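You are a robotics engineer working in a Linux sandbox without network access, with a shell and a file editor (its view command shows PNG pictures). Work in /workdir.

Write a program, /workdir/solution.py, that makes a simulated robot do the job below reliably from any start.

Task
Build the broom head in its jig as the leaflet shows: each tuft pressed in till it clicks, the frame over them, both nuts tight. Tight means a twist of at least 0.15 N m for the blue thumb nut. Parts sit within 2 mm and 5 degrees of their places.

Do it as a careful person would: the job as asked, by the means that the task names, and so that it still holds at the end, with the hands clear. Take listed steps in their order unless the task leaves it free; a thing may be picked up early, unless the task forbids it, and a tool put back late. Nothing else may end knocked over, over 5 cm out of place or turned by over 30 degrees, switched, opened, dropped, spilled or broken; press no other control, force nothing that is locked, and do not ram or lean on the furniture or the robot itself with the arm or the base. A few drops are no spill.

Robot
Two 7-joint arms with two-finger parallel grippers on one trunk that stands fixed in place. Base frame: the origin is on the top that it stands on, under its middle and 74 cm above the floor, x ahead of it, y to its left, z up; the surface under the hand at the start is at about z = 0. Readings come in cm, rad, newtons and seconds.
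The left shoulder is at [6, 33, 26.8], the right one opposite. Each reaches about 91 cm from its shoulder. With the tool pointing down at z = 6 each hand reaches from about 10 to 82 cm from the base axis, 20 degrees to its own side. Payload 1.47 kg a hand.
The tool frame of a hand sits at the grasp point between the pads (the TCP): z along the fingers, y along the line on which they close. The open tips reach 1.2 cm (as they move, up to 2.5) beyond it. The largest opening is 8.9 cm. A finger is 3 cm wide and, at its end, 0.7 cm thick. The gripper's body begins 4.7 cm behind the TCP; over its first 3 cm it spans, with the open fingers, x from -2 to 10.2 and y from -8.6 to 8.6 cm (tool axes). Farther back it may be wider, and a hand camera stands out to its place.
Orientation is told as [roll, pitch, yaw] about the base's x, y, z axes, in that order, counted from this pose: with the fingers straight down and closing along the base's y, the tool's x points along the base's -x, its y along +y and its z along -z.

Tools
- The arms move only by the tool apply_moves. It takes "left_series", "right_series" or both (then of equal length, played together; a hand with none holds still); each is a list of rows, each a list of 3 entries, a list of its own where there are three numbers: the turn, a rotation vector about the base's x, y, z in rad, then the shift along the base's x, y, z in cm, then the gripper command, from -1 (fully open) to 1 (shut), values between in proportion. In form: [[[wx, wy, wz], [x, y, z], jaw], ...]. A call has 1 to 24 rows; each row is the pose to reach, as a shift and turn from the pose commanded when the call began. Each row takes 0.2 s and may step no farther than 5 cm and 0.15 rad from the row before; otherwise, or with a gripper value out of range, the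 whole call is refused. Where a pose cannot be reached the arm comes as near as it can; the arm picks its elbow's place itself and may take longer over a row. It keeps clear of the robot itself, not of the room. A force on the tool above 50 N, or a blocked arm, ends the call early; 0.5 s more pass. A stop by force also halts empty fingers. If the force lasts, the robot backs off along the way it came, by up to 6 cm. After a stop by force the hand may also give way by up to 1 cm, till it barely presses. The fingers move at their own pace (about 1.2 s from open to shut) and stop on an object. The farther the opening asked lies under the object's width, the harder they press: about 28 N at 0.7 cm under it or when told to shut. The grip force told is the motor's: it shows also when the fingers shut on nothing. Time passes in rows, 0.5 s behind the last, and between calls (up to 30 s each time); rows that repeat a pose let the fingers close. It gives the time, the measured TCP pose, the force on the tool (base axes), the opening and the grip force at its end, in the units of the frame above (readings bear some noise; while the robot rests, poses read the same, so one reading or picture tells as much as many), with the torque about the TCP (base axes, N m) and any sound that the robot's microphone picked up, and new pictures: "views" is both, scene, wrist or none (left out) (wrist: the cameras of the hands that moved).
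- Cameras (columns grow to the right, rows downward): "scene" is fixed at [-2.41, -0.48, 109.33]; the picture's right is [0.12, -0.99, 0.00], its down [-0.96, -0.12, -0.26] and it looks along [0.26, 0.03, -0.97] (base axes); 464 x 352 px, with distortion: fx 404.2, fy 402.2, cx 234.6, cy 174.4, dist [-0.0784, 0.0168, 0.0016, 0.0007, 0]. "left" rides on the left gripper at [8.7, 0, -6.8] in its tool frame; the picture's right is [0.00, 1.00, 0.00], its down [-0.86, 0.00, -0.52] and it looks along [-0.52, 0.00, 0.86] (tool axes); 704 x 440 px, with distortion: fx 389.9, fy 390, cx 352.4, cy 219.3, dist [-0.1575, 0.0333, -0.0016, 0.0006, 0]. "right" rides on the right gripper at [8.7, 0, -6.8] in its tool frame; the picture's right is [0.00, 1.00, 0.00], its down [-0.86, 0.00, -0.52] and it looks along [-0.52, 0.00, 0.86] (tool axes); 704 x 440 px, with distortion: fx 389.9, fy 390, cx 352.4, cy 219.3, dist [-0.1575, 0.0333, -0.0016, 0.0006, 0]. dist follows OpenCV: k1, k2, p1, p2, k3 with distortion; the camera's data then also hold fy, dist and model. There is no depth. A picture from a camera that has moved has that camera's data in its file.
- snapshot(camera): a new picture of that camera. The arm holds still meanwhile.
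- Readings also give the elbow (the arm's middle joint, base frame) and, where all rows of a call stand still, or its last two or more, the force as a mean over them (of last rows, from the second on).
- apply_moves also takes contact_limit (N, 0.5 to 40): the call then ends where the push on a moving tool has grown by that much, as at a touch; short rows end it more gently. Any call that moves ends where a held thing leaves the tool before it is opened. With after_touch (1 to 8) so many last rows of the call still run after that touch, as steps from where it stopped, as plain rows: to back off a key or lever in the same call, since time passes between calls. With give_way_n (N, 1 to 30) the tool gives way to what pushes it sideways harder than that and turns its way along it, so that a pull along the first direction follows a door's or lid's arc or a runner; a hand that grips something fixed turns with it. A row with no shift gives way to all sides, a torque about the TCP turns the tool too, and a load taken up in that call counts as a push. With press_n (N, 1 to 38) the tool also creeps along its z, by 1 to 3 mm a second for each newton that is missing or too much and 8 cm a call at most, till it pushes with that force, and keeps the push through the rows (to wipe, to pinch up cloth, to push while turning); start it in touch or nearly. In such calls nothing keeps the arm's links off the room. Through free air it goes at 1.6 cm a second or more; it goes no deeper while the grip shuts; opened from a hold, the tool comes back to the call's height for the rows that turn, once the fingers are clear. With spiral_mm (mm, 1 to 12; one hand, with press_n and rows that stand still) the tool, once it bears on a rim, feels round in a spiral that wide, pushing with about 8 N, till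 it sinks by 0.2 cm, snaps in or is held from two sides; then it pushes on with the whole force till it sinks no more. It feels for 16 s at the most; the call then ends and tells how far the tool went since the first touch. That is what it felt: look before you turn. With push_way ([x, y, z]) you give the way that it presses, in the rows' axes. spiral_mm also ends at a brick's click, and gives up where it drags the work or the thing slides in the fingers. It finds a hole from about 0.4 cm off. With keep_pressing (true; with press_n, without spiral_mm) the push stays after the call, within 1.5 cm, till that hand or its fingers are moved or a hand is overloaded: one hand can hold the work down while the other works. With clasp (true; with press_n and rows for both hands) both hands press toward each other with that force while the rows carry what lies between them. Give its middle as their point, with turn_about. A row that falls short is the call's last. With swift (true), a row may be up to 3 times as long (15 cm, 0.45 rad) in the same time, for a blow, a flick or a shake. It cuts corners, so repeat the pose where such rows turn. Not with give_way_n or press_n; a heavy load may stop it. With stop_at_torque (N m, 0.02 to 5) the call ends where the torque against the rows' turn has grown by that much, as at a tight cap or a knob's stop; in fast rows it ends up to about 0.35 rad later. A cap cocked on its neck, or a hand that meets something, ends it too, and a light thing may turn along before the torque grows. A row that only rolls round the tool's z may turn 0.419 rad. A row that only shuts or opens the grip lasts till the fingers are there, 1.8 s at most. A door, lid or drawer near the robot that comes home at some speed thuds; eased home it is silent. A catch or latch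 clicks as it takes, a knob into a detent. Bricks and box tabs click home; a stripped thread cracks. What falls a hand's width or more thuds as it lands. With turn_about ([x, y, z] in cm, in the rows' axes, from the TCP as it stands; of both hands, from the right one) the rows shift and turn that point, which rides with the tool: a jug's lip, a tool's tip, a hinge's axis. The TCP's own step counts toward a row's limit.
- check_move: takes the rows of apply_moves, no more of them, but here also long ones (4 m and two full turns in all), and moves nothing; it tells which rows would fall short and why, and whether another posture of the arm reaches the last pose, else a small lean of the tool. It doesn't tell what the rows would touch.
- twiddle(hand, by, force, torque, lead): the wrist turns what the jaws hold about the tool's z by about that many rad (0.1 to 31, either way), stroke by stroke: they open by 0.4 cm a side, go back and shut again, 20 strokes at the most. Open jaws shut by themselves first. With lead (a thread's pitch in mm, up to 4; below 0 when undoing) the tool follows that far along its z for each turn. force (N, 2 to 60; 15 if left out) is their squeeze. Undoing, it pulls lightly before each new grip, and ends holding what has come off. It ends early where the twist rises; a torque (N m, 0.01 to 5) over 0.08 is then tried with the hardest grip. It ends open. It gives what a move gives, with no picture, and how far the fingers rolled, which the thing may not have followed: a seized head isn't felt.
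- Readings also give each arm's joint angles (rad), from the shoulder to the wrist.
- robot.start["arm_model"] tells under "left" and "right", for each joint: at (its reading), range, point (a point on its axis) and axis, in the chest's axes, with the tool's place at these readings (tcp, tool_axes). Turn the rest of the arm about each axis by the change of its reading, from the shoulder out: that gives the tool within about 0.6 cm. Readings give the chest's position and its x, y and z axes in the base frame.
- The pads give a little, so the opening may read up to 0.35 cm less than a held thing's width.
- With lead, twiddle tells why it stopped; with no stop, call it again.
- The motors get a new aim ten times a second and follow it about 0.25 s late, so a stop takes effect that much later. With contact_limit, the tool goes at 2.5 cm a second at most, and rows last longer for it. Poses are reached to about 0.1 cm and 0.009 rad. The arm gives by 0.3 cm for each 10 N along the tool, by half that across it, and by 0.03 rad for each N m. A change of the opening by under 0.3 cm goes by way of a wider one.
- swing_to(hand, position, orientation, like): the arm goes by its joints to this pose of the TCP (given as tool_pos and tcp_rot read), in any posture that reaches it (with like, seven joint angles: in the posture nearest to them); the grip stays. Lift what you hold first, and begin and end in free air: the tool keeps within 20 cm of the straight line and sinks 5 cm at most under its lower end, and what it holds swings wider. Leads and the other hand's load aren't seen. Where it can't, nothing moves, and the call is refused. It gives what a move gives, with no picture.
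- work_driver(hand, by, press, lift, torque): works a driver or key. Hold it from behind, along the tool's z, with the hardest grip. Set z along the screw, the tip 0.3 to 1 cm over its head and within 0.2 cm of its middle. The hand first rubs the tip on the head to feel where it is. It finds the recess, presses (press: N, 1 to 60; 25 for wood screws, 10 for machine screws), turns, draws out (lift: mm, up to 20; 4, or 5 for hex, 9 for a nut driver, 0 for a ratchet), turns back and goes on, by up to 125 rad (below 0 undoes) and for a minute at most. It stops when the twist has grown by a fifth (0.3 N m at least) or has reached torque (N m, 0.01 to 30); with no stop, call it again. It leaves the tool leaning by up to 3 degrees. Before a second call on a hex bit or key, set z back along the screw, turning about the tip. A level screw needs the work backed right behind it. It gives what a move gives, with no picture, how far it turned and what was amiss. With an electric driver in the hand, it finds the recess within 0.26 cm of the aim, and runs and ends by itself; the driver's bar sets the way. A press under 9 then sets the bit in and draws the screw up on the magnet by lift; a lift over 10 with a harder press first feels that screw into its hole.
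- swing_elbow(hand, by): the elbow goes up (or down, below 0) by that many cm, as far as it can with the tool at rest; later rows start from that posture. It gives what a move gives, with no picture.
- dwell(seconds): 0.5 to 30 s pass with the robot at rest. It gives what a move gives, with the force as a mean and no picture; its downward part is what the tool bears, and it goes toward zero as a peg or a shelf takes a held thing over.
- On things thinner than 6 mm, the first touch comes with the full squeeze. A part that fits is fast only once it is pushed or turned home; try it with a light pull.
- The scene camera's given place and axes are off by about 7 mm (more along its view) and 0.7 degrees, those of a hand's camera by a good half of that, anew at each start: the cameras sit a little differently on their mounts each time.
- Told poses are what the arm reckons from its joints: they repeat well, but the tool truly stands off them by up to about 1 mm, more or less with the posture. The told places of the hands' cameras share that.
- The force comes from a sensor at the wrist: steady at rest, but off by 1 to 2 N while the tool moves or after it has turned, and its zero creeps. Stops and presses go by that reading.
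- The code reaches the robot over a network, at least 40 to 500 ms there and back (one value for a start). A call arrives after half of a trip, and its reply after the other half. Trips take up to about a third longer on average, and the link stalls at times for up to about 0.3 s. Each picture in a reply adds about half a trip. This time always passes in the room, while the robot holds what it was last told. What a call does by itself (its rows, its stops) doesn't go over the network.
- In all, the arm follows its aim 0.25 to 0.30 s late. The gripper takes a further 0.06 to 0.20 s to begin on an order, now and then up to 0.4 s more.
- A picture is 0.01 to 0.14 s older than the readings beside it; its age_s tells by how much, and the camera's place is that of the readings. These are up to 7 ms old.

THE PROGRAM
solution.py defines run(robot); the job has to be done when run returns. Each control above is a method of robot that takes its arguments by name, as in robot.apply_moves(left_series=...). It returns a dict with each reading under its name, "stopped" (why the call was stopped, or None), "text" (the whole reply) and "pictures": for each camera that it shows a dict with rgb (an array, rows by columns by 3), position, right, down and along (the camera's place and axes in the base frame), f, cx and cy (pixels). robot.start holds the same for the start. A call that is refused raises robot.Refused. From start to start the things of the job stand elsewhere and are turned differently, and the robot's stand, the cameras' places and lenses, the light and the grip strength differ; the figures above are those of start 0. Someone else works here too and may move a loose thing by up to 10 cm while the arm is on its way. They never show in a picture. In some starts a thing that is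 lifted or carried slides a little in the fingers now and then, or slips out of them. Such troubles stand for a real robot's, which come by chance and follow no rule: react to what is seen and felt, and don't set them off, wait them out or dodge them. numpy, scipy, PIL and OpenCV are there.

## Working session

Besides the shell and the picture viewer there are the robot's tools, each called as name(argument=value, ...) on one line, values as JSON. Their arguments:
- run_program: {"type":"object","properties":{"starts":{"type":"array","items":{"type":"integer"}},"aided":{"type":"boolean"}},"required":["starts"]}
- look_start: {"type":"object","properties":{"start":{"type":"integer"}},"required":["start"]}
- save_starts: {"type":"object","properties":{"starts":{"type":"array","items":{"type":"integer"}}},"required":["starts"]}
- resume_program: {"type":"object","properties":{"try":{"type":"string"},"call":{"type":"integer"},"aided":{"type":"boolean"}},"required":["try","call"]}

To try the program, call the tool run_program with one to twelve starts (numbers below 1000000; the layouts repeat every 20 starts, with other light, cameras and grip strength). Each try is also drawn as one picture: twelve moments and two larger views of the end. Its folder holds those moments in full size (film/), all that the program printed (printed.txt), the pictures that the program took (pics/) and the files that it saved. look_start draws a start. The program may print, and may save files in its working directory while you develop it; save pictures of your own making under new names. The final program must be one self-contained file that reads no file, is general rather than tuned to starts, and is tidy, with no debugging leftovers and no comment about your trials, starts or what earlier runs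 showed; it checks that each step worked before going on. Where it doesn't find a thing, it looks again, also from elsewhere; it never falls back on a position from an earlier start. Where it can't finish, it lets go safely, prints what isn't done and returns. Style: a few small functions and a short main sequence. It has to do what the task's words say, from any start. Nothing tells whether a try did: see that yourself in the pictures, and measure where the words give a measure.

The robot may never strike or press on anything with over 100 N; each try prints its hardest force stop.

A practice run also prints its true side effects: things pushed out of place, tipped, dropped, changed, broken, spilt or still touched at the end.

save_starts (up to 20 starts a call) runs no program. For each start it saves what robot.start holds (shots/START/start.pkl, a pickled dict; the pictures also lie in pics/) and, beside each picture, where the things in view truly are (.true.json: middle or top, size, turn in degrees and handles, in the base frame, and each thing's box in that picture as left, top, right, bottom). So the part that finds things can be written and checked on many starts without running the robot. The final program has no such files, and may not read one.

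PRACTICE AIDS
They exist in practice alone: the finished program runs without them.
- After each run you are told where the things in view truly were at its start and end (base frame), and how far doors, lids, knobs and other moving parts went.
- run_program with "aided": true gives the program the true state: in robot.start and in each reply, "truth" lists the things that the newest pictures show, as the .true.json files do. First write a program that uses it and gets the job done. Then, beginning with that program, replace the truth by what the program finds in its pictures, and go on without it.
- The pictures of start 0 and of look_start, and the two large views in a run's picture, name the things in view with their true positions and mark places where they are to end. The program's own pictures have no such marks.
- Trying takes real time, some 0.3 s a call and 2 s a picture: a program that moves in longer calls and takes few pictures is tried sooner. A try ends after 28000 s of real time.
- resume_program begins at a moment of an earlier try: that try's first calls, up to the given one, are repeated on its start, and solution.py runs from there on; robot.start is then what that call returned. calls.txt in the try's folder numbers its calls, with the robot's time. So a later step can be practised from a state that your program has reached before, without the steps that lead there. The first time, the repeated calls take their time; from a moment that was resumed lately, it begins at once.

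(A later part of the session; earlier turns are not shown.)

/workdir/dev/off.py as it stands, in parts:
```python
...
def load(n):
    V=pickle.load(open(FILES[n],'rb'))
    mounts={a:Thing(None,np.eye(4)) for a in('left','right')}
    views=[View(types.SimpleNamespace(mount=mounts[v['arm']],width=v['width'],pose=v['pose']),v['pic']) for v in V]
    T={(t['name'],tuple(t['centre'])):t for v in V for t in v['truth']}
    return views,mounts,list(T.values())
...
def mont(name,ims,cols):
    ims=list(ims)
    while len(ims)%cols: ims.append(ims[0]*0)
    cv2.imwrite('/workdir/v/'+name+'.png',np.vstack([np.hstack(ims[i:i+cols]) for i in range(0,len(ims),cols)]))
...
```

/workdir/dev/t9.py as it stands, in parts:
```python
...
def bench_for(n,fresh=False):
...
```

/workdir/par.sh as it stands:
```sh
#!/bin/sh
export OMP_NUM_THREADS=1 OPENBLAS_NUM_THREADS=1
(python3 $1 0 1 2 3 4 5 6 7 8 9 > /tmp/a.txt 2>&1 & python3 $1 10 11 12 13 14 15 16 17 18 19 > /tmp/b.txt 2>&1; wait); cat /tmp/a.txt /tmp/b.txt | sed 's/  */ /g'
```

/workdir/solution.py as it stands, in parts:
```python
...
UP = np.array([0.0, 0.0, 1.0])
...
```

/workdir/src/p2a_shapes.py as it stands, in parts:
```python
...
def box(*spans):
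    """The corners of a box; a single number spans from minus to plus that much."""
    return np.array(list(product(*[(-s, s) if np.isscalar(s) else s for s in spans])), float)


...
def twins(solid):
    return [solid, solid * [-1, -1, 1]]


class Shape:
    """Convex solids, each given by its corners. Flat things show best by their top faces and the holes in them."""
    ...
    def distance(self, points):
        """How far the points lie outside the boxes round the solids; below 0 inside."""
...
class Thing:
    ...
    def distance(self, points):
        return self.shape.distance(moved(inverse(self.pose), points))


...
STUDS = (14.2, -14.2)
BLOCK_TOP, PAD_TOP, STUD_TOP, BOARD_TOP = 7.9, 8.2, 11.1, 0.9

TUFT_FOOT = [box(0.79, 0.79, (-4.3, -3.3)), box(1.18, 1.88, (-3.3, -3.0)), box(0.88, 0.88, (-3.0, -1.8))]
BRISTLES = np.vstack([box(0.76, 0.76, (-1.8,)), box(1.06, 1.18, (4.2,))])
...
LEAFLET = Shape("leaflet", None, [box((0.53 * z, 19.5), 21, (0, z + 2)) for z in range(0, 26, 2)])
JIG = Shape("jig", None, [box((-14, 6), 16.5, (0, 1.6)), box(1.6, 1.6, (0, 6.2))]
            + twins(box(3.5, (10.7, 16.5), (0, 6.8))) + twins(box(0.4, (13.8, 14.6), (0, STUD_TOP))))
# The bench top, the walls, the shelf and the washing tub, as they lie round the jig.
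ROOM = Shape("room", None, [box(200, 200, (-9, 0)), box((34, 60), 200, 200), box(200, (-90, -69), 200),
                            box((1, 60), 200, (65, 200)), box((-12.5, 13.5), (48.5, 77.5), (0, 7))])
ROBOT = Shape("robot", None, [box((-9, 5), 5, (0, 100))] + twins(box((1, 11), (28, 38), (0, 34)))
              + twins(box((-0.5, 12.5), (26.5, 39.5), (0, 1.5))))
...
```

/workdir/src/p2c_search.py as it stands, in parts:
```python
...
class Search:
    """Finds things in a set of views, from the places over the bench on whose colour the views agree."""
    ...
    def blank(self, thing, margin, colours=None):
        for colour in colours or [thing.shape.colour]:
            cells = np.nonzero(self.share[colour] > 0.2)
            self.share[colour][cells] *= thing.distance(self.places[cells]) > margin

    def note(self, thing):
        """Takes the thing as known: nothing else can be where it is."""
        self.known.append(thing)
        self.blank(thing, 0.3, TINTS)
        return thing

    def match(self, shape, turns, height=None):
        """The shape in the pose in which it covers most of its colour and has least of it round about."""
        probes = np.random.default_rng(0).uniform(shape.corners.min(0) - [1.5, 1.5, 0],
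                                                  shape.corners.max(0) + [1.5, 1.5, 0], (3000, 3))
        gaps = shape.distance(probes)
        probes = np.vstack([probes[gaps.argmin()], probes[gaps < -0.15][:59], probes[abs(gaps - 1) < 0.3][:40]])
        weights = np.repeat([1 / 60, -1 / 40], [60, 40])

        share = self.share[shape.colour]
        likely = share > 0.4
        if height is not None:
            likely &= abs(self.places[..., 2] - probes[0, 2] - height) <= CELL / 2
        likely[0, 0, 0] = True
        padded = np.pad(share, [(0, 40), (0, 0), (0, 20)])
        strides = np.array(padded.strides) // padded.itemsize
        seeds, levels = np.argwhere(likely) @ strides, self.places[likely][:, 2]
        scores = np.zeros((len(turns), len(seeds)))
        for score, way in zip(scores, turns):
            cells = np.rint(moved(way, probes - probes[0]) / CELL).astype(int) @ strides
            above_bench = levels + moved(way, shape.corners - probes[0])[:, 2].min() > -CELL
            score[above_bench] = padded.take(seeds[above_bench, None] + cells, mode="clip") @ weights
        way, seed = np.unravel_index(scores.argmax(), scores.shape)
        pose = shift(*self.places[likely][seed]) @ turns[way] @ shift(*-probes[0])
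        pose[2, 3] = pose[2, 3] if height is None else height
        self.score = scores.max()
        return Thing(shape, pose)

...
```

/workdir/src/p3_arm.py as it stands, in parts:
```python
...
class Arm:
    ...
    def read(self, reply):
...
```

```bash
cd /workdir && cat src/p3_arm.py src/p4_bench.py src/p5_plan.py && cat dev/t9.py dev/off.py
```

```text
# ---------------------------------------------------------------- arms

class Arm:
    """One arm with its gripper and hand camera."""

    def __init__(self, robot, name):
        self.robot, self.name = robot, name
        self.side = 1 if name == "left" else -1
        self.model = robot.start["arm_model"][name]
        self.chest = shift(*robot.start["chest position"])
        self.shoulder = moved(self.chest, self.model["point"][0])
        self.rest = tool_at(35, 38 * self.side, TRAVEL_Z, 1.9 * self.side)
        self.mount = Thing(None, np.eye(4))     # how the camera sits off its told place
        self.opening = FULL_OPENING
        self.clicks = 0
        self.read(robot.start)

    def read(self, reply):
        roll, pitch, yaw = reply[self.name + "_tcp_rot"]
        self.pose = (shift(*reply[self.name + "_tool_pos"])
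                     @ turn(z=yaw) @ turn(y=pitch) @ turn(x=roll) @ FINGERS_DOWN)
        self.force = np.array(reply[self.name + "_force"])
        self.twist = reply[self.name + "_ft_torque"][2]
        self.width = reply[self.name + "_grip_width"]
        self.joints = np.array(reply[self.name + "_joint angles"])
        self.clicks += (reply.get("heard") or "").count("snap")
        self.stopped = reply["stopped"] or ""

    def order(self, control, **arguments):
        """Runs one of the robot's controls. False if it stopped early."""
        try:
            self.read(control(**arguments))
        except self.robot.Refused as refusal:
            raise Trouble(f"the {self.name} arm refused a move: {refusal}") from None
        return not self.stopped

    def chain(self, joints):
        """The tool's pose and the places of the joints at these joint angles."""
        pose, places = self.chest, []
        for angle, point, axis in zip(joints - self.model["at"], self.model["point"], self.model["axis"]):
            pose = pose @ shift(*point) @ turn(*angle * np.array(axis)) @ shift(*-np.array(point))
            places.append(moved(pose, point))
        tool = shift(*self.model["tcp"])
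        tool[:3, :3] = np.transpose(self.model["tool_axes"])
        return pose @ tool, np.array(places)

    def posture(self, goal):
        """The joint angles that come nearest to the goal with the elbow upright."""
        def miss(six):
            gap, twist = offset(self.chain(np.insert(six, 2, 0))[0], goal)
            return np.r_[gap, 20 * twist]

        out = moved(goal, [0, 0, -25]) - self.shoulder
        bearing = np.arctan2(out[1], out[0])
        roll = self.side * (heading(goal) - bearing) % (2 * np.pi) - np.pi
        low, high = np.delete(self.model["range"], 2, 0).T + [[0.05], [-0.05]]
        guess = np.clip([-self.side * bearing, -0.2, 2.2, 0, 1.1, roll], low, high)
        return np.insert(least_squares(miss, guess, bounds=(low, high), max_nfev=25).x, 2, 0)

    def play(self, poses, **options):
        """Runs through the poses, one a row. False if the robot stopped early."""
        jaw = 1 - 2 * self.opening / FULL_OPENING
        for first in range(0, len(poses), 24):
            steps = [offset(self.pose, pose) for pose in poses[first:first + 24]]
            options[self.name + "_series"] = [[twist.tolist(), gap.tolist(), jaw] for gap, twist in steps]
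            if not self.order(self.robot.apply_moves, views="none", **options):
                return False
        return True

    def line(self, goal, step=4.0, angle=0.13):
        gap, twist = offset(self.pose, goal)
        count = int(max(np.linalg.norm(gap) / step, np.linalg.norm(twist) / angle)) + 1
        return [shift(*gap * share) @ turned(self.pose, twist * share) for share in np.arange(1, count + 1) / count]

    def slide(self, goal, step=4.0, **options):
        if not self.play(self.line(goal, step), **options):
            raise Trouble(f"the {self.name} hand was {self.stopped}")

    def settle(self, goal):
        for _ in range(3):
            if not near(self.pose, goal, 0.025, 0.003):
                self.slide(goal, step=1.0)

    def travel(self, goal, height=TRAVEL_Z):
        """Goes up, over and down to the goal."""
        if abs(self.pose[2, 3] - height) > 2:
            self.slide(shift(z=height - self.pose[2, 3]) @ self.pose)
        over = raised(goal, height)
        angles = Rotation.from_matrix((over @ FINGERS_DOWN)[:3, :3]).as_euler("xyz")
        if self.order(self.robot.swing_to, hand=self.name, position=over[:3, 3].tolist(),
                      orientation=angles.tolist(), like=self.posture(over).tolist()):
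            self.slide(goal, step=2.5)
        if self.stopped or not near(self.pose, goal, 0.6, 0.04):
            raise Trouble(f"the {self.name} hand did not get there. {self.stopped}")

    def touch_down(self, depth, force, step=0.1):
        """Sinks slowly by so much, or till it bears on something with that force."""
        self.play(self.line(shift(z=-depth) @ self.pose, step), contact_limit=force)

    def grip(self, opening):
        self.opening = opening
        self.play([self.pose])

    def look(self):
        return View(self, self.robot.snapshot(camera=self.name)["pictures"][self.name])


# ---------------------------------------------------------------- the bench

# Where a hand looks from: x and y from the block, and the yaw in degrees; mirrored for the right hand.
LOOKOUTS = [(-14, 0, 0), (-4, -6, 90), (5, 0, 180), (-4, 10, 270), (4, 42, 255), (8, 30, 180), (-2, 22, 100), (-8, 26, 45)]
KIT = {FRAME: 1, YELLOW_TUFT: 4, BLACK_TUFT: 4, NUT: 2}


class Bench:
    """The two arms and all that they have seen."""

    def __init__(self, robot):
        self.arms = [Arm(robot, "left"), Arm(robot, "right")]
        self.block = None
        self.room = [Thing(ROBOT, np.eye(4))]
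        self.fixtures, self.loose = [], []
        self.mounted = []       # with poses in the block's frame
        self.views, self.surveys, self.tried = [], 0, []

    def on_block(self, seat):
        return Thing(seat.shape, self.block.pose @ seat.pose)

    def things(self):
        head = [self.block, Thing(JIG, self.block.pose), *map(self.on_block, self.mounted)]
        return self.room + head + self.fixtures + self.loose

    def bring(self, arm, goal):
        for other in self.arms:
            if other is not arm and not near(other.pose, other.rest, 1, 0.1):
                other.travel(other.rest)
        arm.travel(goal)

    def reaches(self, arm, goal):
        """Whether the arm gets down to the goal with its links clear of the room and of the other arm."""
        wrist = moved(goal, [0, 0, -25]) - arm.shoulder
        if np.linalg.norm(wrist) < 19 or np.linalg.norm(wrist[:2]) > 66:
            return False
        blocks = self.room + [Thing(RESTING_HAND, other.rest) for other in self.arms if other is not arm]
        for pose in goal, raised(goal):
            reached, joints = arm.chain(arm.posture(pose))
            forearm = np.vstack([joints[2:], np.linspace(joints[3], joints[4], 8)])
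            if not near(reached, pose, 0.05, 0.005) or min(thing.distance(forearm).min() for thing in blocks) < 6.5:
                return False
        return True

    def look_round(self, arm, lookouts):
        views = []
        for x, y, yaw in lookouts:
            goal = tool_at(*self.block.place[:2] + [x, arm.side * y], TRAVEL_Z + 1, arm.side * np.radians(yaw))
            if self.reaches(arm, goal):
                self.bring(arm, goal)
                arm.grip(FULL_OPENING)
                views.append(arm.look())
        return views

    def find_block(self):
        for arm, y in product(self.arms, (2, 20)):
            with suppress(Trouble):
                self.bring(arm, tool_at(26, arm.side * y, TRAVEL_Z, 0))
                view = arm.look()
                block = Search([view], (10, -45), (65, 45)).fixture(BLOCK)
                if refine({block: ANY_WAY}, [view], reaches=(20, 14, 10, 6, 4)) > 0.3:
                    return Thing(BLOCK, shift(*block.place[:2]))
        raise Trouble("the broom block is nowhere to be seen")

    def track_head(self, views, held=()):
        """Brings the head's place up to date, by the block or, once that is covered, by the frame."""
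        head = list(map(self.on_block, self.mounted))
        marker = next((thing for thing in head if thing.shape is FRAME), Thing(BLOCK, self.block.pose))
        seat = inverse(self.block.pose) @ marker.pose
        covers = [*held, *(thing for thing in head if thing is not marker)]
        if refine({marker: ON_THE_LEVEL / 8}, views, covers, reaches=(12, 8, 5, 3, 3)) < 0.3:
            raise Trouble("the broom head is not where it was")
        self.block.pose = marker.pose @ inverse(seat)

    def calibrate(self, search):
        """Finds the empty block and, from how it and the frame show from all sides, how the cameras sit."""
        self.block = search.fixture(BLOCK)
        freedom = {self.block: ON_THE_LEVEL, search.fixture(FRAME, FRAME_REST): ON_THE_LEVEL}
        freedom.update({arm.mount: MOUNT_PLAY for arm in self.arms})
        if refine(freedom, self.views, reaches=(20, 14, 10, 6, 4, 3, 2)) < 0.3:
            raise Trouble("the broom block does not show clearly")

    def survey(self):
        """Looks the bench over with both hands, each time from other places, and finds all that is on it."""
        if self.block is None:
            self.block = self.find_block()
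            self.room.append(Thing(ROOM, self.block.pose))
            for arm in self.arms:
                out = np.clip(arm.side * self.block.place[1] + 55, 38, 58)
                arm.rest = tool_at(50 - 0.4 * out, arm.side * out, TRAVEL_Z, 2 * arm.side)
        elsewhere = np.array([2, 5, 30]) * (0, 1, -1, 2)[self.surveys % 4]
        self.surveys += 1
        self.views = [view for arm in self.arms for view in self.look_round(arm, LOOKOUTS + elsewhere)]
        area = (0, self.block.place[1] - 69), self.block.place[:2] + [34, 62]
        if self.mounted:
            self.track_head(self.views)
        else:
            self.calibrate(Search(self.views, *area))

        search, self.fixtures, self.loose = Search(self.views, *area), [], []
        for thing in self.things():
            search.note(thing)
        self.fixtures.append(search.note(Thing(LEAFLET, search.fixture(LEAFLET_FOOT).pose)))
        for _ in range(2):
            holders = search.fixture(HOLDERS)
            refine({holders: ON_THE_LEVEL}, self.views, reaches=(6, 4, 2))
            self.fixtures += [search.note(holders), Thing(BOARD, holders.pose)]
        for shape, count in KIT.items():
            self.loose += search.parts(shape, count - sum(seat.shape is shape for seat in self.mounted))

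    def height_over(self, seat, views):
        """How far over its seat the views show a part; None if they show none there."""
        place = self.on_block(seat)
        others = [self.on_block(other) for other in self.mounted if other is not seat]
        covers = others if seat.shape is FRAME else [thing for thing in others if thing.shape is seat.shape]
        views = [view for view in views if seat.shape is FRAME or view.shows(place.place, others)]
        part = Thing(seat.shape, shift(z=0.4) @ place.pose)
        if views and refine({part: ANY_WAY}, views, covers) > 0.4:
            gap = part.place - place.place
            return gap[2] if np.linalg.norm(gap[:2]) < 0.4 else None
        return None


# ---------------------------------------------------------------- grasp planning

@dataclass
class Grasp:
    part: Thing
    hold: np.ndarray            # the tool's pose in the part's frame
    width: float
    effort: float
    opening: float = 0.0
    arm: Arm = None
    spot: np.ndarray = None     # where the part is to be set down, if it can't be mounted from this grasp


def mounting_grasps(part):
    """Grasps from straight above. On a tuft the fingers sit off its middle, to stay clear of its neighbour."""
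    if part.pose[2, 2] < 0.8:
        return []
    if part.shape is NUT:
        return [Grasp(part, spin @ tool_at(0, 0, height, 0), 2.4, effort)
                for spin in spins(16, 2 * np.pi) for height, effort in ((1.75, 0), (2.6, 2))]
    hold, width = (tool_at(0, 0, 1.9, QUARTER), 4.6) if part.shape is FRAME else (tool_at(-0.6, 0, 3.8, 0), 2.45)
    return [Grasp(part, spin @ hold, width, 0) for spin in spins(2, 2 * np.pi)]


def slanting_grasps(part):
    """Grasps on any two opposite faces with the hand at a slant, by the middle or by a corner of the pads."""
    if part.shape is NUT:
        point, faces = part.place, [(spin[:3, 1], 2.4) for spin in spins(16, 2 * np.pi)] + [(UP, 2.0), (-UP, 2.0)]
    elif part.shape is FRAME:
        return
    else:
        point, faces = moved(part.pose, [0, 0, 3.2]), zip((spin[:3, 1] for spin in spins(4, 2 * np.pi)), [2.45, 2.25] * 2)
    for normal, width in faces:
        across = part.pose[:3, :3] @ normal
        if abs(across[2]) > 0.75:
            continue
        level = tool_at(*point, np.arctan2(-across[0], across[1])) @ turn(x=-np.arcsin(across[2]))
        for slant, inset in product(np.radians(np.arange(-60, 61, 15)), (1.6, 0.7, 0.5, 0.2)):
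            tool = level @ turn(y=slant) @ shift(np.sign(slant) * (1.6 - inset), 0, inset - fingertip(width))
            yield Grasp(part, inverse(part.pose) @ tool, width, 2 * slant ** 2 + 1.2 / inset + 6 * abs(across[2]))


def crowding(bench, grasp, tool):
    """How near the open hand comes to other things; infinite if it would touch one."""
    points = moved(tool, hand_points(grasp.opening))
    gaps = np.array([thing.distance(points).min() for thing in bench.things()
                     if thing is not grasp.part and thing.distance(points[::20]).min() < 6])
    return (0.4 / gaps).sum() if (gaps > 0.12).all() else np.inf


def free_spots(bench, part):
    """Level places on the bench or on a board, the roomiest first."""
    spots = lattice([16, bench.block.place[1] - 48, 0], [bench.block.place[0] + 16, bench.block.place[1] + 48, 0], 2)
    room = np.full(len(spots), 6.0)
    for thing in bench.things():
        if thing.shape is BOARD:
            inside = (thing.shape.corners.max(0) - abs(moved(inverse(thing.pose), spots)))[:, :2].min(1)
            spots[inside > 0, 2] = BOARD_TOP
            room = np.minimum(room, 1.5 * abs(inside))
        elif thing is not part:
            sides = Thing(Shape("", None, [solid * [1, 1, 0] for solid in thing.shape.solids if solid[:, 2].min() <= 0 < solid[:, 2].max()]), thing.pose) if thing.shape is ROOM else thing
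            room = np.minimum(room, sides.distance(spots * [1, 1, 0] + UP))
    return [spots[index] for index in np.argsort(-room, kind="stable") if room[index] > 2.5]


def find_spot(bench, grasp, attitude):
    """A pose in the clear in which the hand can set the part down in this attitude, or None."""
    shape, arm = grasp.part.shape, grasp.arm
    attitude = shift(*-attitude[:3, 3]) @ attitude
    attitude = shift(z=-Thing(shape, attitude).bottom) @ attitude
    if moved(attitude @ grasp.hold, hand_points(grasp.opening))[:, 2].min() < 0.12:
        return None
    spots = [spot for spot in free_spots(bench, grasp.part) if 27 < np.linalg.norm((spot - arm.shoulder)[:2]) < 52]
    poses = [shift(*spot) @ spin @ attitude for spot in spots[:60:4] for spin in spins(8, 2 * np.pi)]
    efforts = [crowding(bench, grasp, pose @ grasp.hold) + index / 200 + 0.01 * np.linalg.norm(pose[:3, 3] - grasp.part.place)
               for index, pose in enumerate(poses)]
    return next((poses[index] for index in np.argsort(efforts)[:30]
                 if efforts[index] < np.inf and bench.reaches(arm, poses[index] @ grasp.hold)), None)


def workable(bench, grasps):
    """The grasps that a hand can take, the easiest first. Those that were tried before come late."""
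    options = []
    for grasp, room in product(grasps, (1.8, 0.9)):
        tool = grasp.part.pose @ grasp.hold
        grasp = replace(grasp, opening=grasp.width + room)
        effort = grasp.effort + 1.5 / room + crowding(bench, grasp, tool)
        for arm in bench.arms:
            stretch = abs(np.linalg.norm(moved(tool, [0, 0, -25]) - arm.shoulder) - 38) / 15
            repeats = sum(arm is other and near(tool, pose, 1, 0.3) for other, pose in bench.tried)
            options.append(replace(grasp, arm=arm, effort=effort + stretch + 3 * repeats))
    for grasp in sorted(options, key=lambda option: option.effort):
        if grasp.effort < np.inf and bench.reaches(grasp.arm, grasp.part.pose @ grasp.hold):
            yield grasp


def plan_grasp(bench, shape):
    """A grasp to mount a part from; failing that, one to stand it up in the clear, or just to get it there."""
    parts = [part for part in bench.loose if part.shape is shape]
    for grasp in workable(bench, [grasp for part in parts for grasp in mounting_grasps(part)]):
        if grasp.effort < 7 or shape is FRAME:
            return grasp
    slanting = [grasp for part in parts for grasp in slanting_grasps(part)]
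    righting = [grasp for grasp in slanting if grasp.hold[2, 2] < -0.45 or shape is NUT and grasp.hold[2, 2] > 0.45]
    for grasps in righting, slanting:
        for grasp in islice(workable(bench, grasps), 40):
            standing = turn(y=np.pi * (grasp.hold[2, 2] > 0))
            grasp.spot = find_spot(bench, grasp, standing if grasps is righting else grasp.part.pose)
            if grasp.spot is not None:
                return grasp
    raise Trouble(f"no {shape.name} is in sight and in reach")
exec(open('/workdir/dev/off.py').read())
import os
def bench_for(n,fresh=False):
    class R: start=pickle.load(open(f'/workdir/shots/{n}/start.pkl','rb'))
    b=Bench(R); views,mounts,T=load(n)
    for a in b.arms: a.mount=mounts[a.name]
    b.bring=lambda *a:None
    b.arms[0].look=lambda: views[0]
    b.look_round=lambda arm,l:[v for v in views if v.mount is arm.mount]
    f=f'/tmp/bench{n}.pkl'; N={k:v for k,v in globals().items() if isinstance(v,Shape)}; I={v:k for k,v in N.items()}
    if fresh or not os.path.exists(f):
        b.survey(); pickle.dump(([[(I[t.shape],t.pose) for t in L] for L in(b.room,b.fixtures,b.loose,[b.block])],[a.rest for a in b.arms],[a.mount.pose for a in b.arms]),open(f,'wb'))
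    else:
        L,r,m=pickle.load(open(f,'rb')); b.room,b.fixtures,b.loose,(b.block,)=[[Thing(N[k],p) for k,p in l] for l in L]
        for a,x,y in zip(b.arms,r,m): a.rest=x; a.mount.pose=y
    return b,T
if __name__=='__main__':
  for n in map(int,sys.argv[1:]):
    t0=time.time(); b,T=bench_for(n); print('==',n,len(b.loose),b.room[1].place[:2]-b.block.place[:2],'%.0fs'%(time.time()-t0),end=' '); M=[]
    for k,sh in enumerate([YELLOW_TUFT]*4+[BLACK_TUFT]*4+[FRAME,NUT,NUT]):
        for _ in range(3):
            t0=time.time()
            try: g=plan_grasp(b,sh)
            except Trouble as e: M.append(('  FAIL',e,[(p.place,p.pose[:3,2]) for p in b.loose if p.shape is sh])); break
            tool=g.part.pose@g.hold
            if g.spot is None: print('%s%.1f'%(g.arm.name[0],g.effort),end=' '); b.loose.remove(g.part); break
            M.append(('  ',sh.colour,g.arm.name[0],np.round(g.part.place),'tilt %.0f tool %.0f>%.0f cam %.1f e %.1f'%(*np.degrees(np.arccos(np.clip([g.part.pose[2,2],-tool[2,2],-(g.spot@g.hold)[2,2]],-1,1))),tool[2,0],g.effort),np.round(g.spot[:3,3]),'%.0fs'%(time.time()-t0)))
            g.part.pose=g.spot; come_to_rest(g.part)
        if k<8: b.mounted.append(Thing(sh,shift(0,SOCKETS[[3,4,2,5,1,0,6,7][k]],11.2)@turn(z=QUARTER)))
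    print()
    for m in M: print(*m)
import glob,pickle,sys,time,types
exec(''.join(open(f).read() for f in sorted(glob.glob('/workdir/src/p*.py'))))
np.set_printoptions(suppress=True,precision=2,linewidth=200)
FILES={int(f.split('start')[1].split('/')[0])%20:f for f in sorted(glob.glob('/workdir/runs/01[12]_*/views.pkl'))}
def load(n):
    V=pickle.load(open(FILES[n],'rb'))
    mounts={a:Thing(None,np.eye(4)) for a in('left','right')}
    views=[View(types.SimpleNamespace(mount=mounts[v['arm']],width=v['width'],pose=v['pose']),v['pic']) for v in V]
    T={(t['name'],tuple(t['centre'])):t for v in V for t in v['truth']}
    return views,mounts,list(T.values())
def tp(t): return shift(*t['centre'])@turn(z=np.radians(t['yaw']))
def draw(view,things,scale=2,crop=None,reach=3,hidden=None):
    im=cv2.resize(view.picture['rgb'][:,:,::-1],None,fx=scale,fy=scale,interpolation=cv2.INTER_CUBIC)
    P=[]
    for t in things:
        p,o,m=view.edges(t,reach,view.fingers if hidden is None else hidden)
        uv=(view.project(moved(t.pose,p))+.5)*scale-.5
        for q,mm in zip(uv,m): cv2.circle(im,tuple(np.round(q*8).astype(int)),8,(0,255,0) if abs(mm)<1 else (255,255,0) if np.isfinite(mm) else (255,0,255),-1,cv2.LINE_AA,3)
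    if crop:
        c=(view.project(things[0].place)+.5)*scale
        im=cv2.getRectSubPix(im,(crop,crop),tuple(map(float,np.round(c)+.5)))
    return im[::-1,::-1]
def mont(name,ims,cols):
    ims=list(ims)
    while len(ims)%cols: ims.append(ims[0]*0)
    cv2.imwrite('/workdir/v/'+name+'.png',np.vstack([np.hstack(ims[i:i+cols]) for i in range(0,len(ims),cols)]))
def calib(views,mounts,T):
    B=[t for t in T if 'block' in t['name']][0]['centre']
    block=Thing(BLOCK,shift(B[0]+.3,B[1]-.3,0)); frame=Thing(FRAME,shift(B[0]-9.5+.3,B[1]+.3,3.4))
    q=refine({block:ON_THE_LEVEL,frame:ON_THE_LEVEL,**{m:MOUNT_PLAY for m in mounts.values()}},views,reaches=(14,10,6,4,3,2))
    return block,frame,q,B
```

```bash
cd /workdir && python3 - <<'E'
import re
p='src/p2a_shapes.py'; s=open(p).read()
s=s.replace("BLOCK_TOP, PAD_TOP, STUD_TOP, BOARD_TOP = 7.9, 8.2, 11.1, 0.9\n","BLOCK_TOP, PAD_TOP, STUD_TOP, BOARD_TOP = 7.9, 8.2, 11.1, 0.9\nFRAME_REST = 3.4    # the height of the frame's middle where it waits on the jig\n")
s=s.replace('''# The bench top, the walls, the shelf and the washing tub, as they lie round the jig.
ROOM = Shape("room", None, [box(200, 200, (-9, 0)), box((34, 60), 200, 200), box(200, (-90, -69), 200),
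                            box((1, 60), 200, (65, 200)), box((-12.5, 13.5), (48.5, 77.5), (0, 7))])''',
'''BENCH_TOP = Shape("bench top", None, [box(200, 200, (-9, 0))])
# The walls, the shelf and the washing tub, as they lie round the jig.
ROOM = Shape("room", None, [box((34, 60), 200, 200), box(200, (-90, -69), 200),
                            box((1, 60), 200, (65, 200)), box((-12.5, 13.5), (48.5, 77.5), (0, 7))])''')
open(p,'w').write(s)
p='src/p4_bench.py'; s=open(p).read()
s=s.replace("self.room = [Thing(ROBOT, np.eye(4))]","self.room = [Thing(ROBOT, np.eye(4)), Thing(BENCH_TOP, np.eye(4))]")
open(p,'w').write(s)
p='src/p5_plan.py'; s=open(p).read()
a=s.index("        elif thing is not part:\n"); b=s.index("    return [spots[index]")
s=s[:a]+"        elif thing is not part and thing.shape is not BENCH_TOP:\n            room = np.minimum(room, thing.distance(spots * [1, 1, 0] + UP))\n"+s[b:]
open(p,'w').write(s)
p='dev/t9.py'; s=open(p).read()
s=s.replace("b.room[1].place","b.room[-1].place")
open(p,'w').write(s)
E
rm -f /tmp/bench*.pkl; time ./par.sh dev/t9.py
```

```text
Still running in the background as job /tmp/bash_jobs.1000/1d304fbbe195 (pid 2914).
```

```bash
cat /tmp/a.txt /tmp/b.txt; ls /tmp/bench*; ps aux | grep python | head
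```

```text
/tmp/bench10.pkl
agent     3052  0.0  0.0   4320  2664 ?        S    04:50   0:00 grep python
```

```bash
kill -- -$(cat /tmp/bash_jobs.1000/1d304fbbe195/pid); cd /workdir; export OMP_NUM_THREADS=1 OPENBLAS_NUM_THREADS=1; free -m; timeout -s INT 60 python3 -u dev/t9.py 1 2>&1 | tail -30; timeout -s INT 40 python3 -u dev/t9.py 10 2>&1 | tail -30
```

```text
               total        used        free      shared  buff/cache   available
Mem:            3984        2490        1533          13         168        1493
Swap:              0           0           0
Traceback (most recent call last):
  File "/workdir/dev/t9.py", line 19, in <module>
    t0=time.time(); b,T=bench_for(n); print('==',n,len(b.loose),b.room[-1].place[:2]-b.block.place[:2],'%.0fs'%(time.time()-t0),end=' '); M=[]
                        ~~~~~~~~~^^^
  File "/workdir/dev/t9.py", line 12, in bench_for
    b.survey(); pickle.dump(([[(I[t.shape],t.pose) for t in L] for L in(b.room,b.fixtures,b.loose,[b.block])],[a.rest for a in b.arms],[a.mount.pose for a in b.arms]),open(f,'wb'))
    ~~~~~~~~^^
  File "<string>", line 685, in survey
  File "<string>", line 454, in parts
  File "<string>", line 423, in match
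KeyboardInterrupt
== 10 10 [-0.23  0.25] 0s r1.4 r1.5 r1.5 r1.8 l1.5 l1.9 l3.1 r1.2 l4.4 l2.2 
   black l [24. 38.  4.] tilt 0 tool 15>15 cam -0.3 e 2.7 [16.  7.  4.] 2s
  FAIL no clamp frame is in sight and in reach []
   blue r [ 25. -33.   1.] tilt 0 tool 15>15 cam -0.3 e 5.4 [16. -7.  1.] 4s
```

```bash
ps aux --sort=-rss | head -5; df -h /tmp /workdir; cat /workdir/dev/t4.py
```

```text
USER       PID %CPU %MEM    VSZ   RSS TTY      STAT START   TIME COMMAND
root         1  0.4  0.3  65840 13308 ?        S<Ll 03:14   0:28 /process_api --firecracker-init --addr 0.0.0.0:2024 --max-ws-buffer-size 32768 --block-local-connections --log-vsock-port 5002 --control-vsock-port 5001 --listen-vsock-port 2024 --tcp-readiness-only --auth-required
agent     3094  0.0  0.1   7112  4240 ?        R    04:52   0:00 ps aux --sort=-rss
agent      445  0.0  0.0   6004  3912 ?        Ss   03:14   0:00 bash /dev/fd/3
Filesystem      Size  Used Avail Use% Mounted on
/dev/vda        252G  2.3G   79G   3% /
/dev/vda        252G  2.3G   79G   3% /
exec(open('/workdir/dev/off.py').read())
for n in map(int,sys.argv[1:]):
    views,mounts,T=load(n); t0=time.time()
    def cmp(th,key):
        c=[t for t in T if key in t['name']]; p=moved(th.pose,[9.65,0,0]) if key=='leaflet' else th.place
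        t=min(c,key=lambda t:np.linalg.norm(p[:2]-t['centre'][:2])); return t,p-t['centre']
    b1=Search(views[:1],(10,-40),(65,40)).fixture(BLOCK)
    lo,hi=b1.place[:2]-[32,58],b1.place[:2]+[24,54]
    S=Search(views,lo,hi); block=S.fixture(BLOCK); frame=S.fixture(FRAME,3.4)
    e=[cmp(b1,'block')[1][:2],cmp(block,'block')[1][:2],cmp(frame,'frame')[1][:2]]
    q=refine({block:ON_THE_LEVEL,frame:ON_THE_LEVEL,**{m:MOUNT_PLAY for m in mounts.values()}},views,reaches=(20,14,10,6,4,3,2))
    S=Search(views,lo,hi)
    lf=S.fixture(LEAFLET_FOOT); t,d=cmp(lf,'leaflet')
    print('==',n,'q %.2f'%q,'leaf',d[:2],'%.0f'%(np.degrees(heading(lf.pose))-90-t['yaw']),end=' ')
    for th in(block,frame,Thing(JIG,block.pose),Thing(LEAFLET,lf.pose),Thing(Shape('',None,[box((-12.5,13.5),(48.5,77.5),(0,7))]),block.pose),Thing(Shape('',None,[box((-9,6),5.5,(0,50))]),np.eye(4))): S.note(th)
    for k in range(2):
        b=S.fixture(HOLDERS); q=refine({b:ON_THE_LEVEL},views,reaches=(6,4,2)); t,d=cmp(b,'board'); assert abs(d[:2]).max()<.3; S.note(b)
    Q=[];G=[];M=[]
    for sh,key,cnt in((YELLOW_TUFT,'yellow br',4),(BLACK_TUFT,'black br',4),(NUT,'nut',2)):
        S.log=[]; P=S.parts(sh,cnt+1)
        for th,q,s,h in S.log:
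            t,d=cmp(th,key); tilt=np.degrees(np.arccos(th.pose[2,2]))
            dy=(np.degrees(heading(th.pose))-t['yaw']+90)%180-90
            ok=np.abs(d).max()<.3 and abs(tilt-t['tilt'])<6 and (sh is NUT or abs(dy)<4 or t['tilt'])
            (Q if ok and q else G).append(q)
            if (not ok and q>.3) or (ok and 0<q<.5): M.append(('  ',key,ok,h,'s %.2f q %.2f'%(s,q),th.place,d,'tilt %.0f/%.0f dyaw %.0f'%(tilt,t['tilt'],dy)))
    print(len(Q),'min %.2f ghost %.2f  %.0fs'%(min(Q),max(G),time.time()-t0))
    for m in M: print(*m)
```

```bash
cd /workdir; cat > /tmp/q.py <<'E'
exec(open('/workdir/dev/off.py').read())
views,mounts,T=load(1)
mont('a',[v.picture['rgb'][::-1,::-1,::-1] for v in views[:4]],2)
for t in T: print(t['name'],t['centre'],t.get('size'),t.get('yaw'))
E
python3 /tmp/q.py
```

```text
white clamp frame [30.0, 5.0, 3.4] [31.2, 4.6, 1.2] -90.0
black bristle tuft [33.8, 37.9, 5.2] [2.4, 3.8, 8.6] 23.0
black bristle tuft [21.7, 24.8, 4.3] [2.4, 3.8, 8.6] 124.0
black bristle tuft [43.5, 48.2, 4.3] [2.4, 3.8, 8.6] 126.0
black bristle tuft [21.7, 40.7, 4.3] [2.4, 3.8, 8.6] -100.0
yellow bristle tuft [52.2, -18.9, 4.3] [2.4, 3.8, 8.6] -137.0
yellow bristle tuft [29.1, -39.1, 4.3] [2.4, 3.8, 8.6] -105.0
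yellow bristle tuft [52.7, -27.8, 4.3] [2.4, 3.8, 8.6] 55.0
yellow bristle tuft [43.9, -26.5, 5.2] [2.4, 3.8, 8.6] -81.0
blue thumb nut [43.3, 28.1, 1.9] [2.4, 2.4, 2.0] 134.0
blue thumb nut [21.7, -1.4, 1.0] [2.4, 2.4, 2.0] -158.0
red broom block [39.5, 5.0, 6.7] [31.6, 5.2, 8.9] -90.0
broom jig [35.5, 5.0, 3.4] [33.0, 20.0, 6.8] -90.0
yellow tuft board [37.5, -25.5, 1.0] [17.0, 21.0, 1.9] -90.0
broom head leaflet [62.6, 10.3, 13.3] [42.0, 19.3, 26.5] -96.0
black tuft board [37.5, 35.5, 1.0] [17.0, 21.0, 1.9] -90.0
orange t-shirt [41.1, 67.9, 3.5] None None
blue washing tub [40.0, 68.0, 3.5] [29.0, 26.0, 7.0] -90.0
dish cloth [11.6, 69.4, 0.0] None None
```

View /workdir/v/a.png

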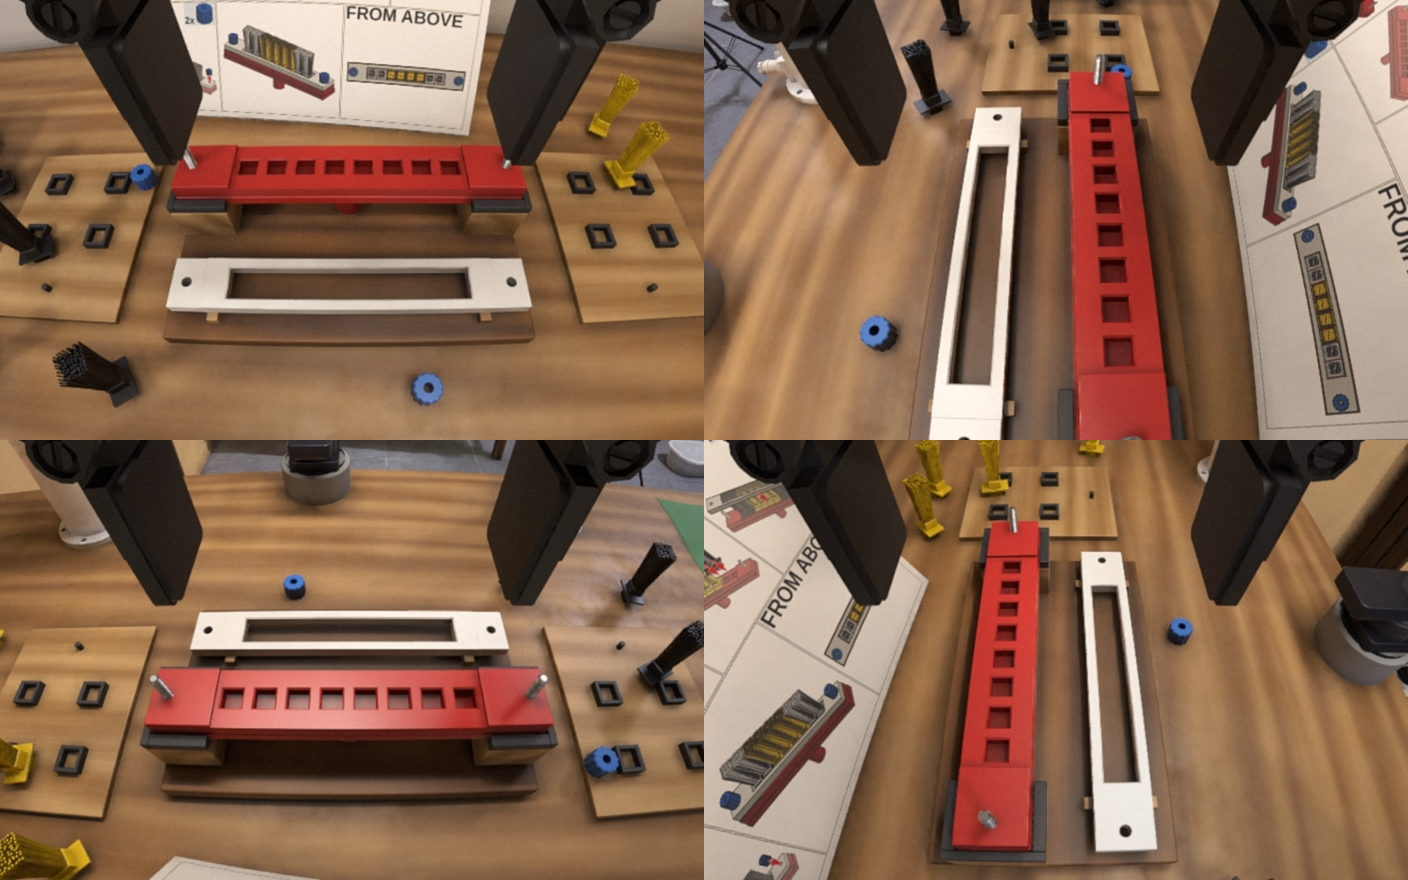

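```bash
cd /workdir && python3 - <<'E'
p='src/p2a_shapes.py'; s=open(p).read()
s=s.replace('''JIG = Shape("jig", None, [box((-14, 6), 16.5, (0, 1.6)), box(1.6, 1.6, (0, 6.2))]
''','''JIG = Shape("jig", None, [box((-14, 6), 16.5, (0, 1.6)), box(1.6, 1.6, (0, 6.2))]
            + twins(box((-12.7, -6.3), (11.4, 12.6), (0, FRAME_REST - 0.6)))
''')
open(p,'w').write(s)
E
cat > /tmp/q.py <<'E'
__name__='x'
exec(open('/workdir/dev/t9.py').read())
om=Search.match
def m(self,shape,turns,height=None):
    t0=time.time(); r=om(self,shape,turns,height); print(shape.name,len(turns),height,(self.share[shape.colour]>.4).sum(),'%.1fs'%(time.time()-t0),r.place); return r
Search.match=m
t0=time.time(); b,T=bench_for(3,True); print(time.time()-t0,len(b.loose))
E
export OMP_NUM_THREADS=1 OPENBLAS_NUM_THREADS=1; timeout -s INT 200 python3 -u /tmp/q.py
```

```text
broom block 41 0.0 29374 0.0s [39.74 -3.66  0.  ]
broom block 41 0.0 24189 0.1s [39.57 -4.95  0.  ]
clamp frame 41 3.4 242758 0.2s [29.55 -4.94  3.4 ]
leaflet 41 0.0 234939 0.0s [-10.42 -89.73   0.  ]
tuft board 41 0.0 45910 0.0s [ 37.25 -35.75   0.  ]
tuft board 41 0.0 45658 0.0s [38.34 22.79  0.  ]
clamp frame 60 3.4 234939 0.1s [30.09 -5.23  3.4 ]
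yellow tuft 6 4.7 6097 0.0s [51.11 -8.78  4.7 ]
yellow tuft 6 4.7 5362 0.0s [ 50.11 -48.78   4.7 ]
yellow tuft 6 4.7 4560 0.0s [ 50.68 -26.7    4.7 ]
yellow tuft 6 4.7 3751 0.0s [ 50.7 -30.1   4.7]
yellow tuft 6 4.7 3240 0.0s [ 48.01 -46.31   4.7 ]
yellow tuft 6 4.7 2850 0.0s [ 53.51 -27.31   4.7 ]
yellow tuft 6 4.7 2686 0.0s [ 51.2 -24.6   4.7]
yellow tuft 240 None 3187 0.2s [ 53.6  -32.74   1.31]
black tuft 6 4.7 45357 0.0s [50.59  7.56  4.7 ]
black tuft 6 4.7 44532 0.0s [22.18 30.8   4.7 ]
black tuft 6 4.7 43814 0.0s [34.68 39.3   4.7 ]
black tuft 6 4.7 42963 0.0s [42.16 36.5   4.7 ]
thumb nut 1 None 19751 0.0s [20.63 -7.78  1.37]
thumb nut 1 None 19655 0.0s [29.63 27.22  1.87]
24.816659927368164 11
```

```bash
cd /workdir && python3 - <<'E'
p='src/p2c_search.py'; s=open(p).read()
s=s.replace('''        likely = share > 0.4
        if height is not None:
            likely &= abs(self.places[..., 2] - probes[0, 2] - height) <= CELL / 2
        likely[0, 0, 0] = True
''','''        contrast = share - 0.7 * ndimage.uniform_filter(share, 13)
        if height is not None:
            contrast[abs(self.places[..., 2] - probes[0, 2] - height) > CELL / 2] = -1
        likely = np.unravel_index(np.argpartition(-contrast, 3000, axis=None)[:3000], share.shape)
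''')
s=s.replace("seeds, levels = np.argwhere(likely) @ strides,","seeds, levels = strides @ likely,")
s=s.replace("self.blank(thing, 0.3, TINTS)","self.blank(thing, 0.2, TINTS)")
open(p,'w').write(s)
E
export OMP_NUM_THREADS=1 OPENBLAS_NUM_THREADS=1; timeout -s INT 200 python3 -u /tmp/q.py; rm /tmp/bench*.pkl; sed -i 's/python3 \$1/timeout 560 python3 -u $1/g' par.sh
```

```text
broom block 41 0.0 29374 0.1s [39.74 -3.66  0.  ]
broom block 41 0.0 24189 0.2s [39.57 -4.95  0.  ]
clamp frame 41 3.4 242758 0.2s [29.55 -4.94  3.4 ]
leaflet 41 0.0 239453 0.1s [54.81 -5.08  0.  ]
tuft board 41 0.0 45248 0.1s [38.15 23.2   0.  ]
tuft board 41 0.0 45010 0.1s [ 37.65 -35.8    0.  ]
clamp frame 60 3.4 172858 0.2s [30.09 -5.23  3.4 ]
yellow tuft 6 4.7 6529 0.1s [51.11 -8.78  4.7 ]
yellow tuft 6 4.7 5775 0.0s [ 50.11 -48.78   4.7 ]
yellow tuft 6 4.7 4953 0.0s [ 51.01 -27.31   4.7 ]
yellow tuft 6 4.7 4050 0.1s [ 48.01 -46.31   4.7 ]
yellow tuft 6 4.7 3660 0.0s [ 50.7 -30.6   4.7]
yellow tuft 6 4.7 3209 0.1s [ 52.11 -51.28   4.7 ]
yellow tuft 6 4.7 2833 0.1s [ 51.09 -24.44   4.7 ]
yellow tuft 240 None 3468 0.3s [ 53.6  -32.74   1.31]
black tuft 6 4.7 44698 0.1s [22.18 30.8   4.7 ]
black tuft 6 4.7 43970 0.1s [50.68  7.3   4.7 ]
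black tuft 6 4.7 43116 0.1s [34.68 39.3   4.7 ]
black tuft 6 4.7 42254 0.1s [42.16 36.5   4.7 ]
thumb nut 1 None 20418 0.0s [20.63 -7.78  1.37]
thumb nut 1 None 20306 0.0s [29.63 27.22  1.87]
24.739136695861816 11
```

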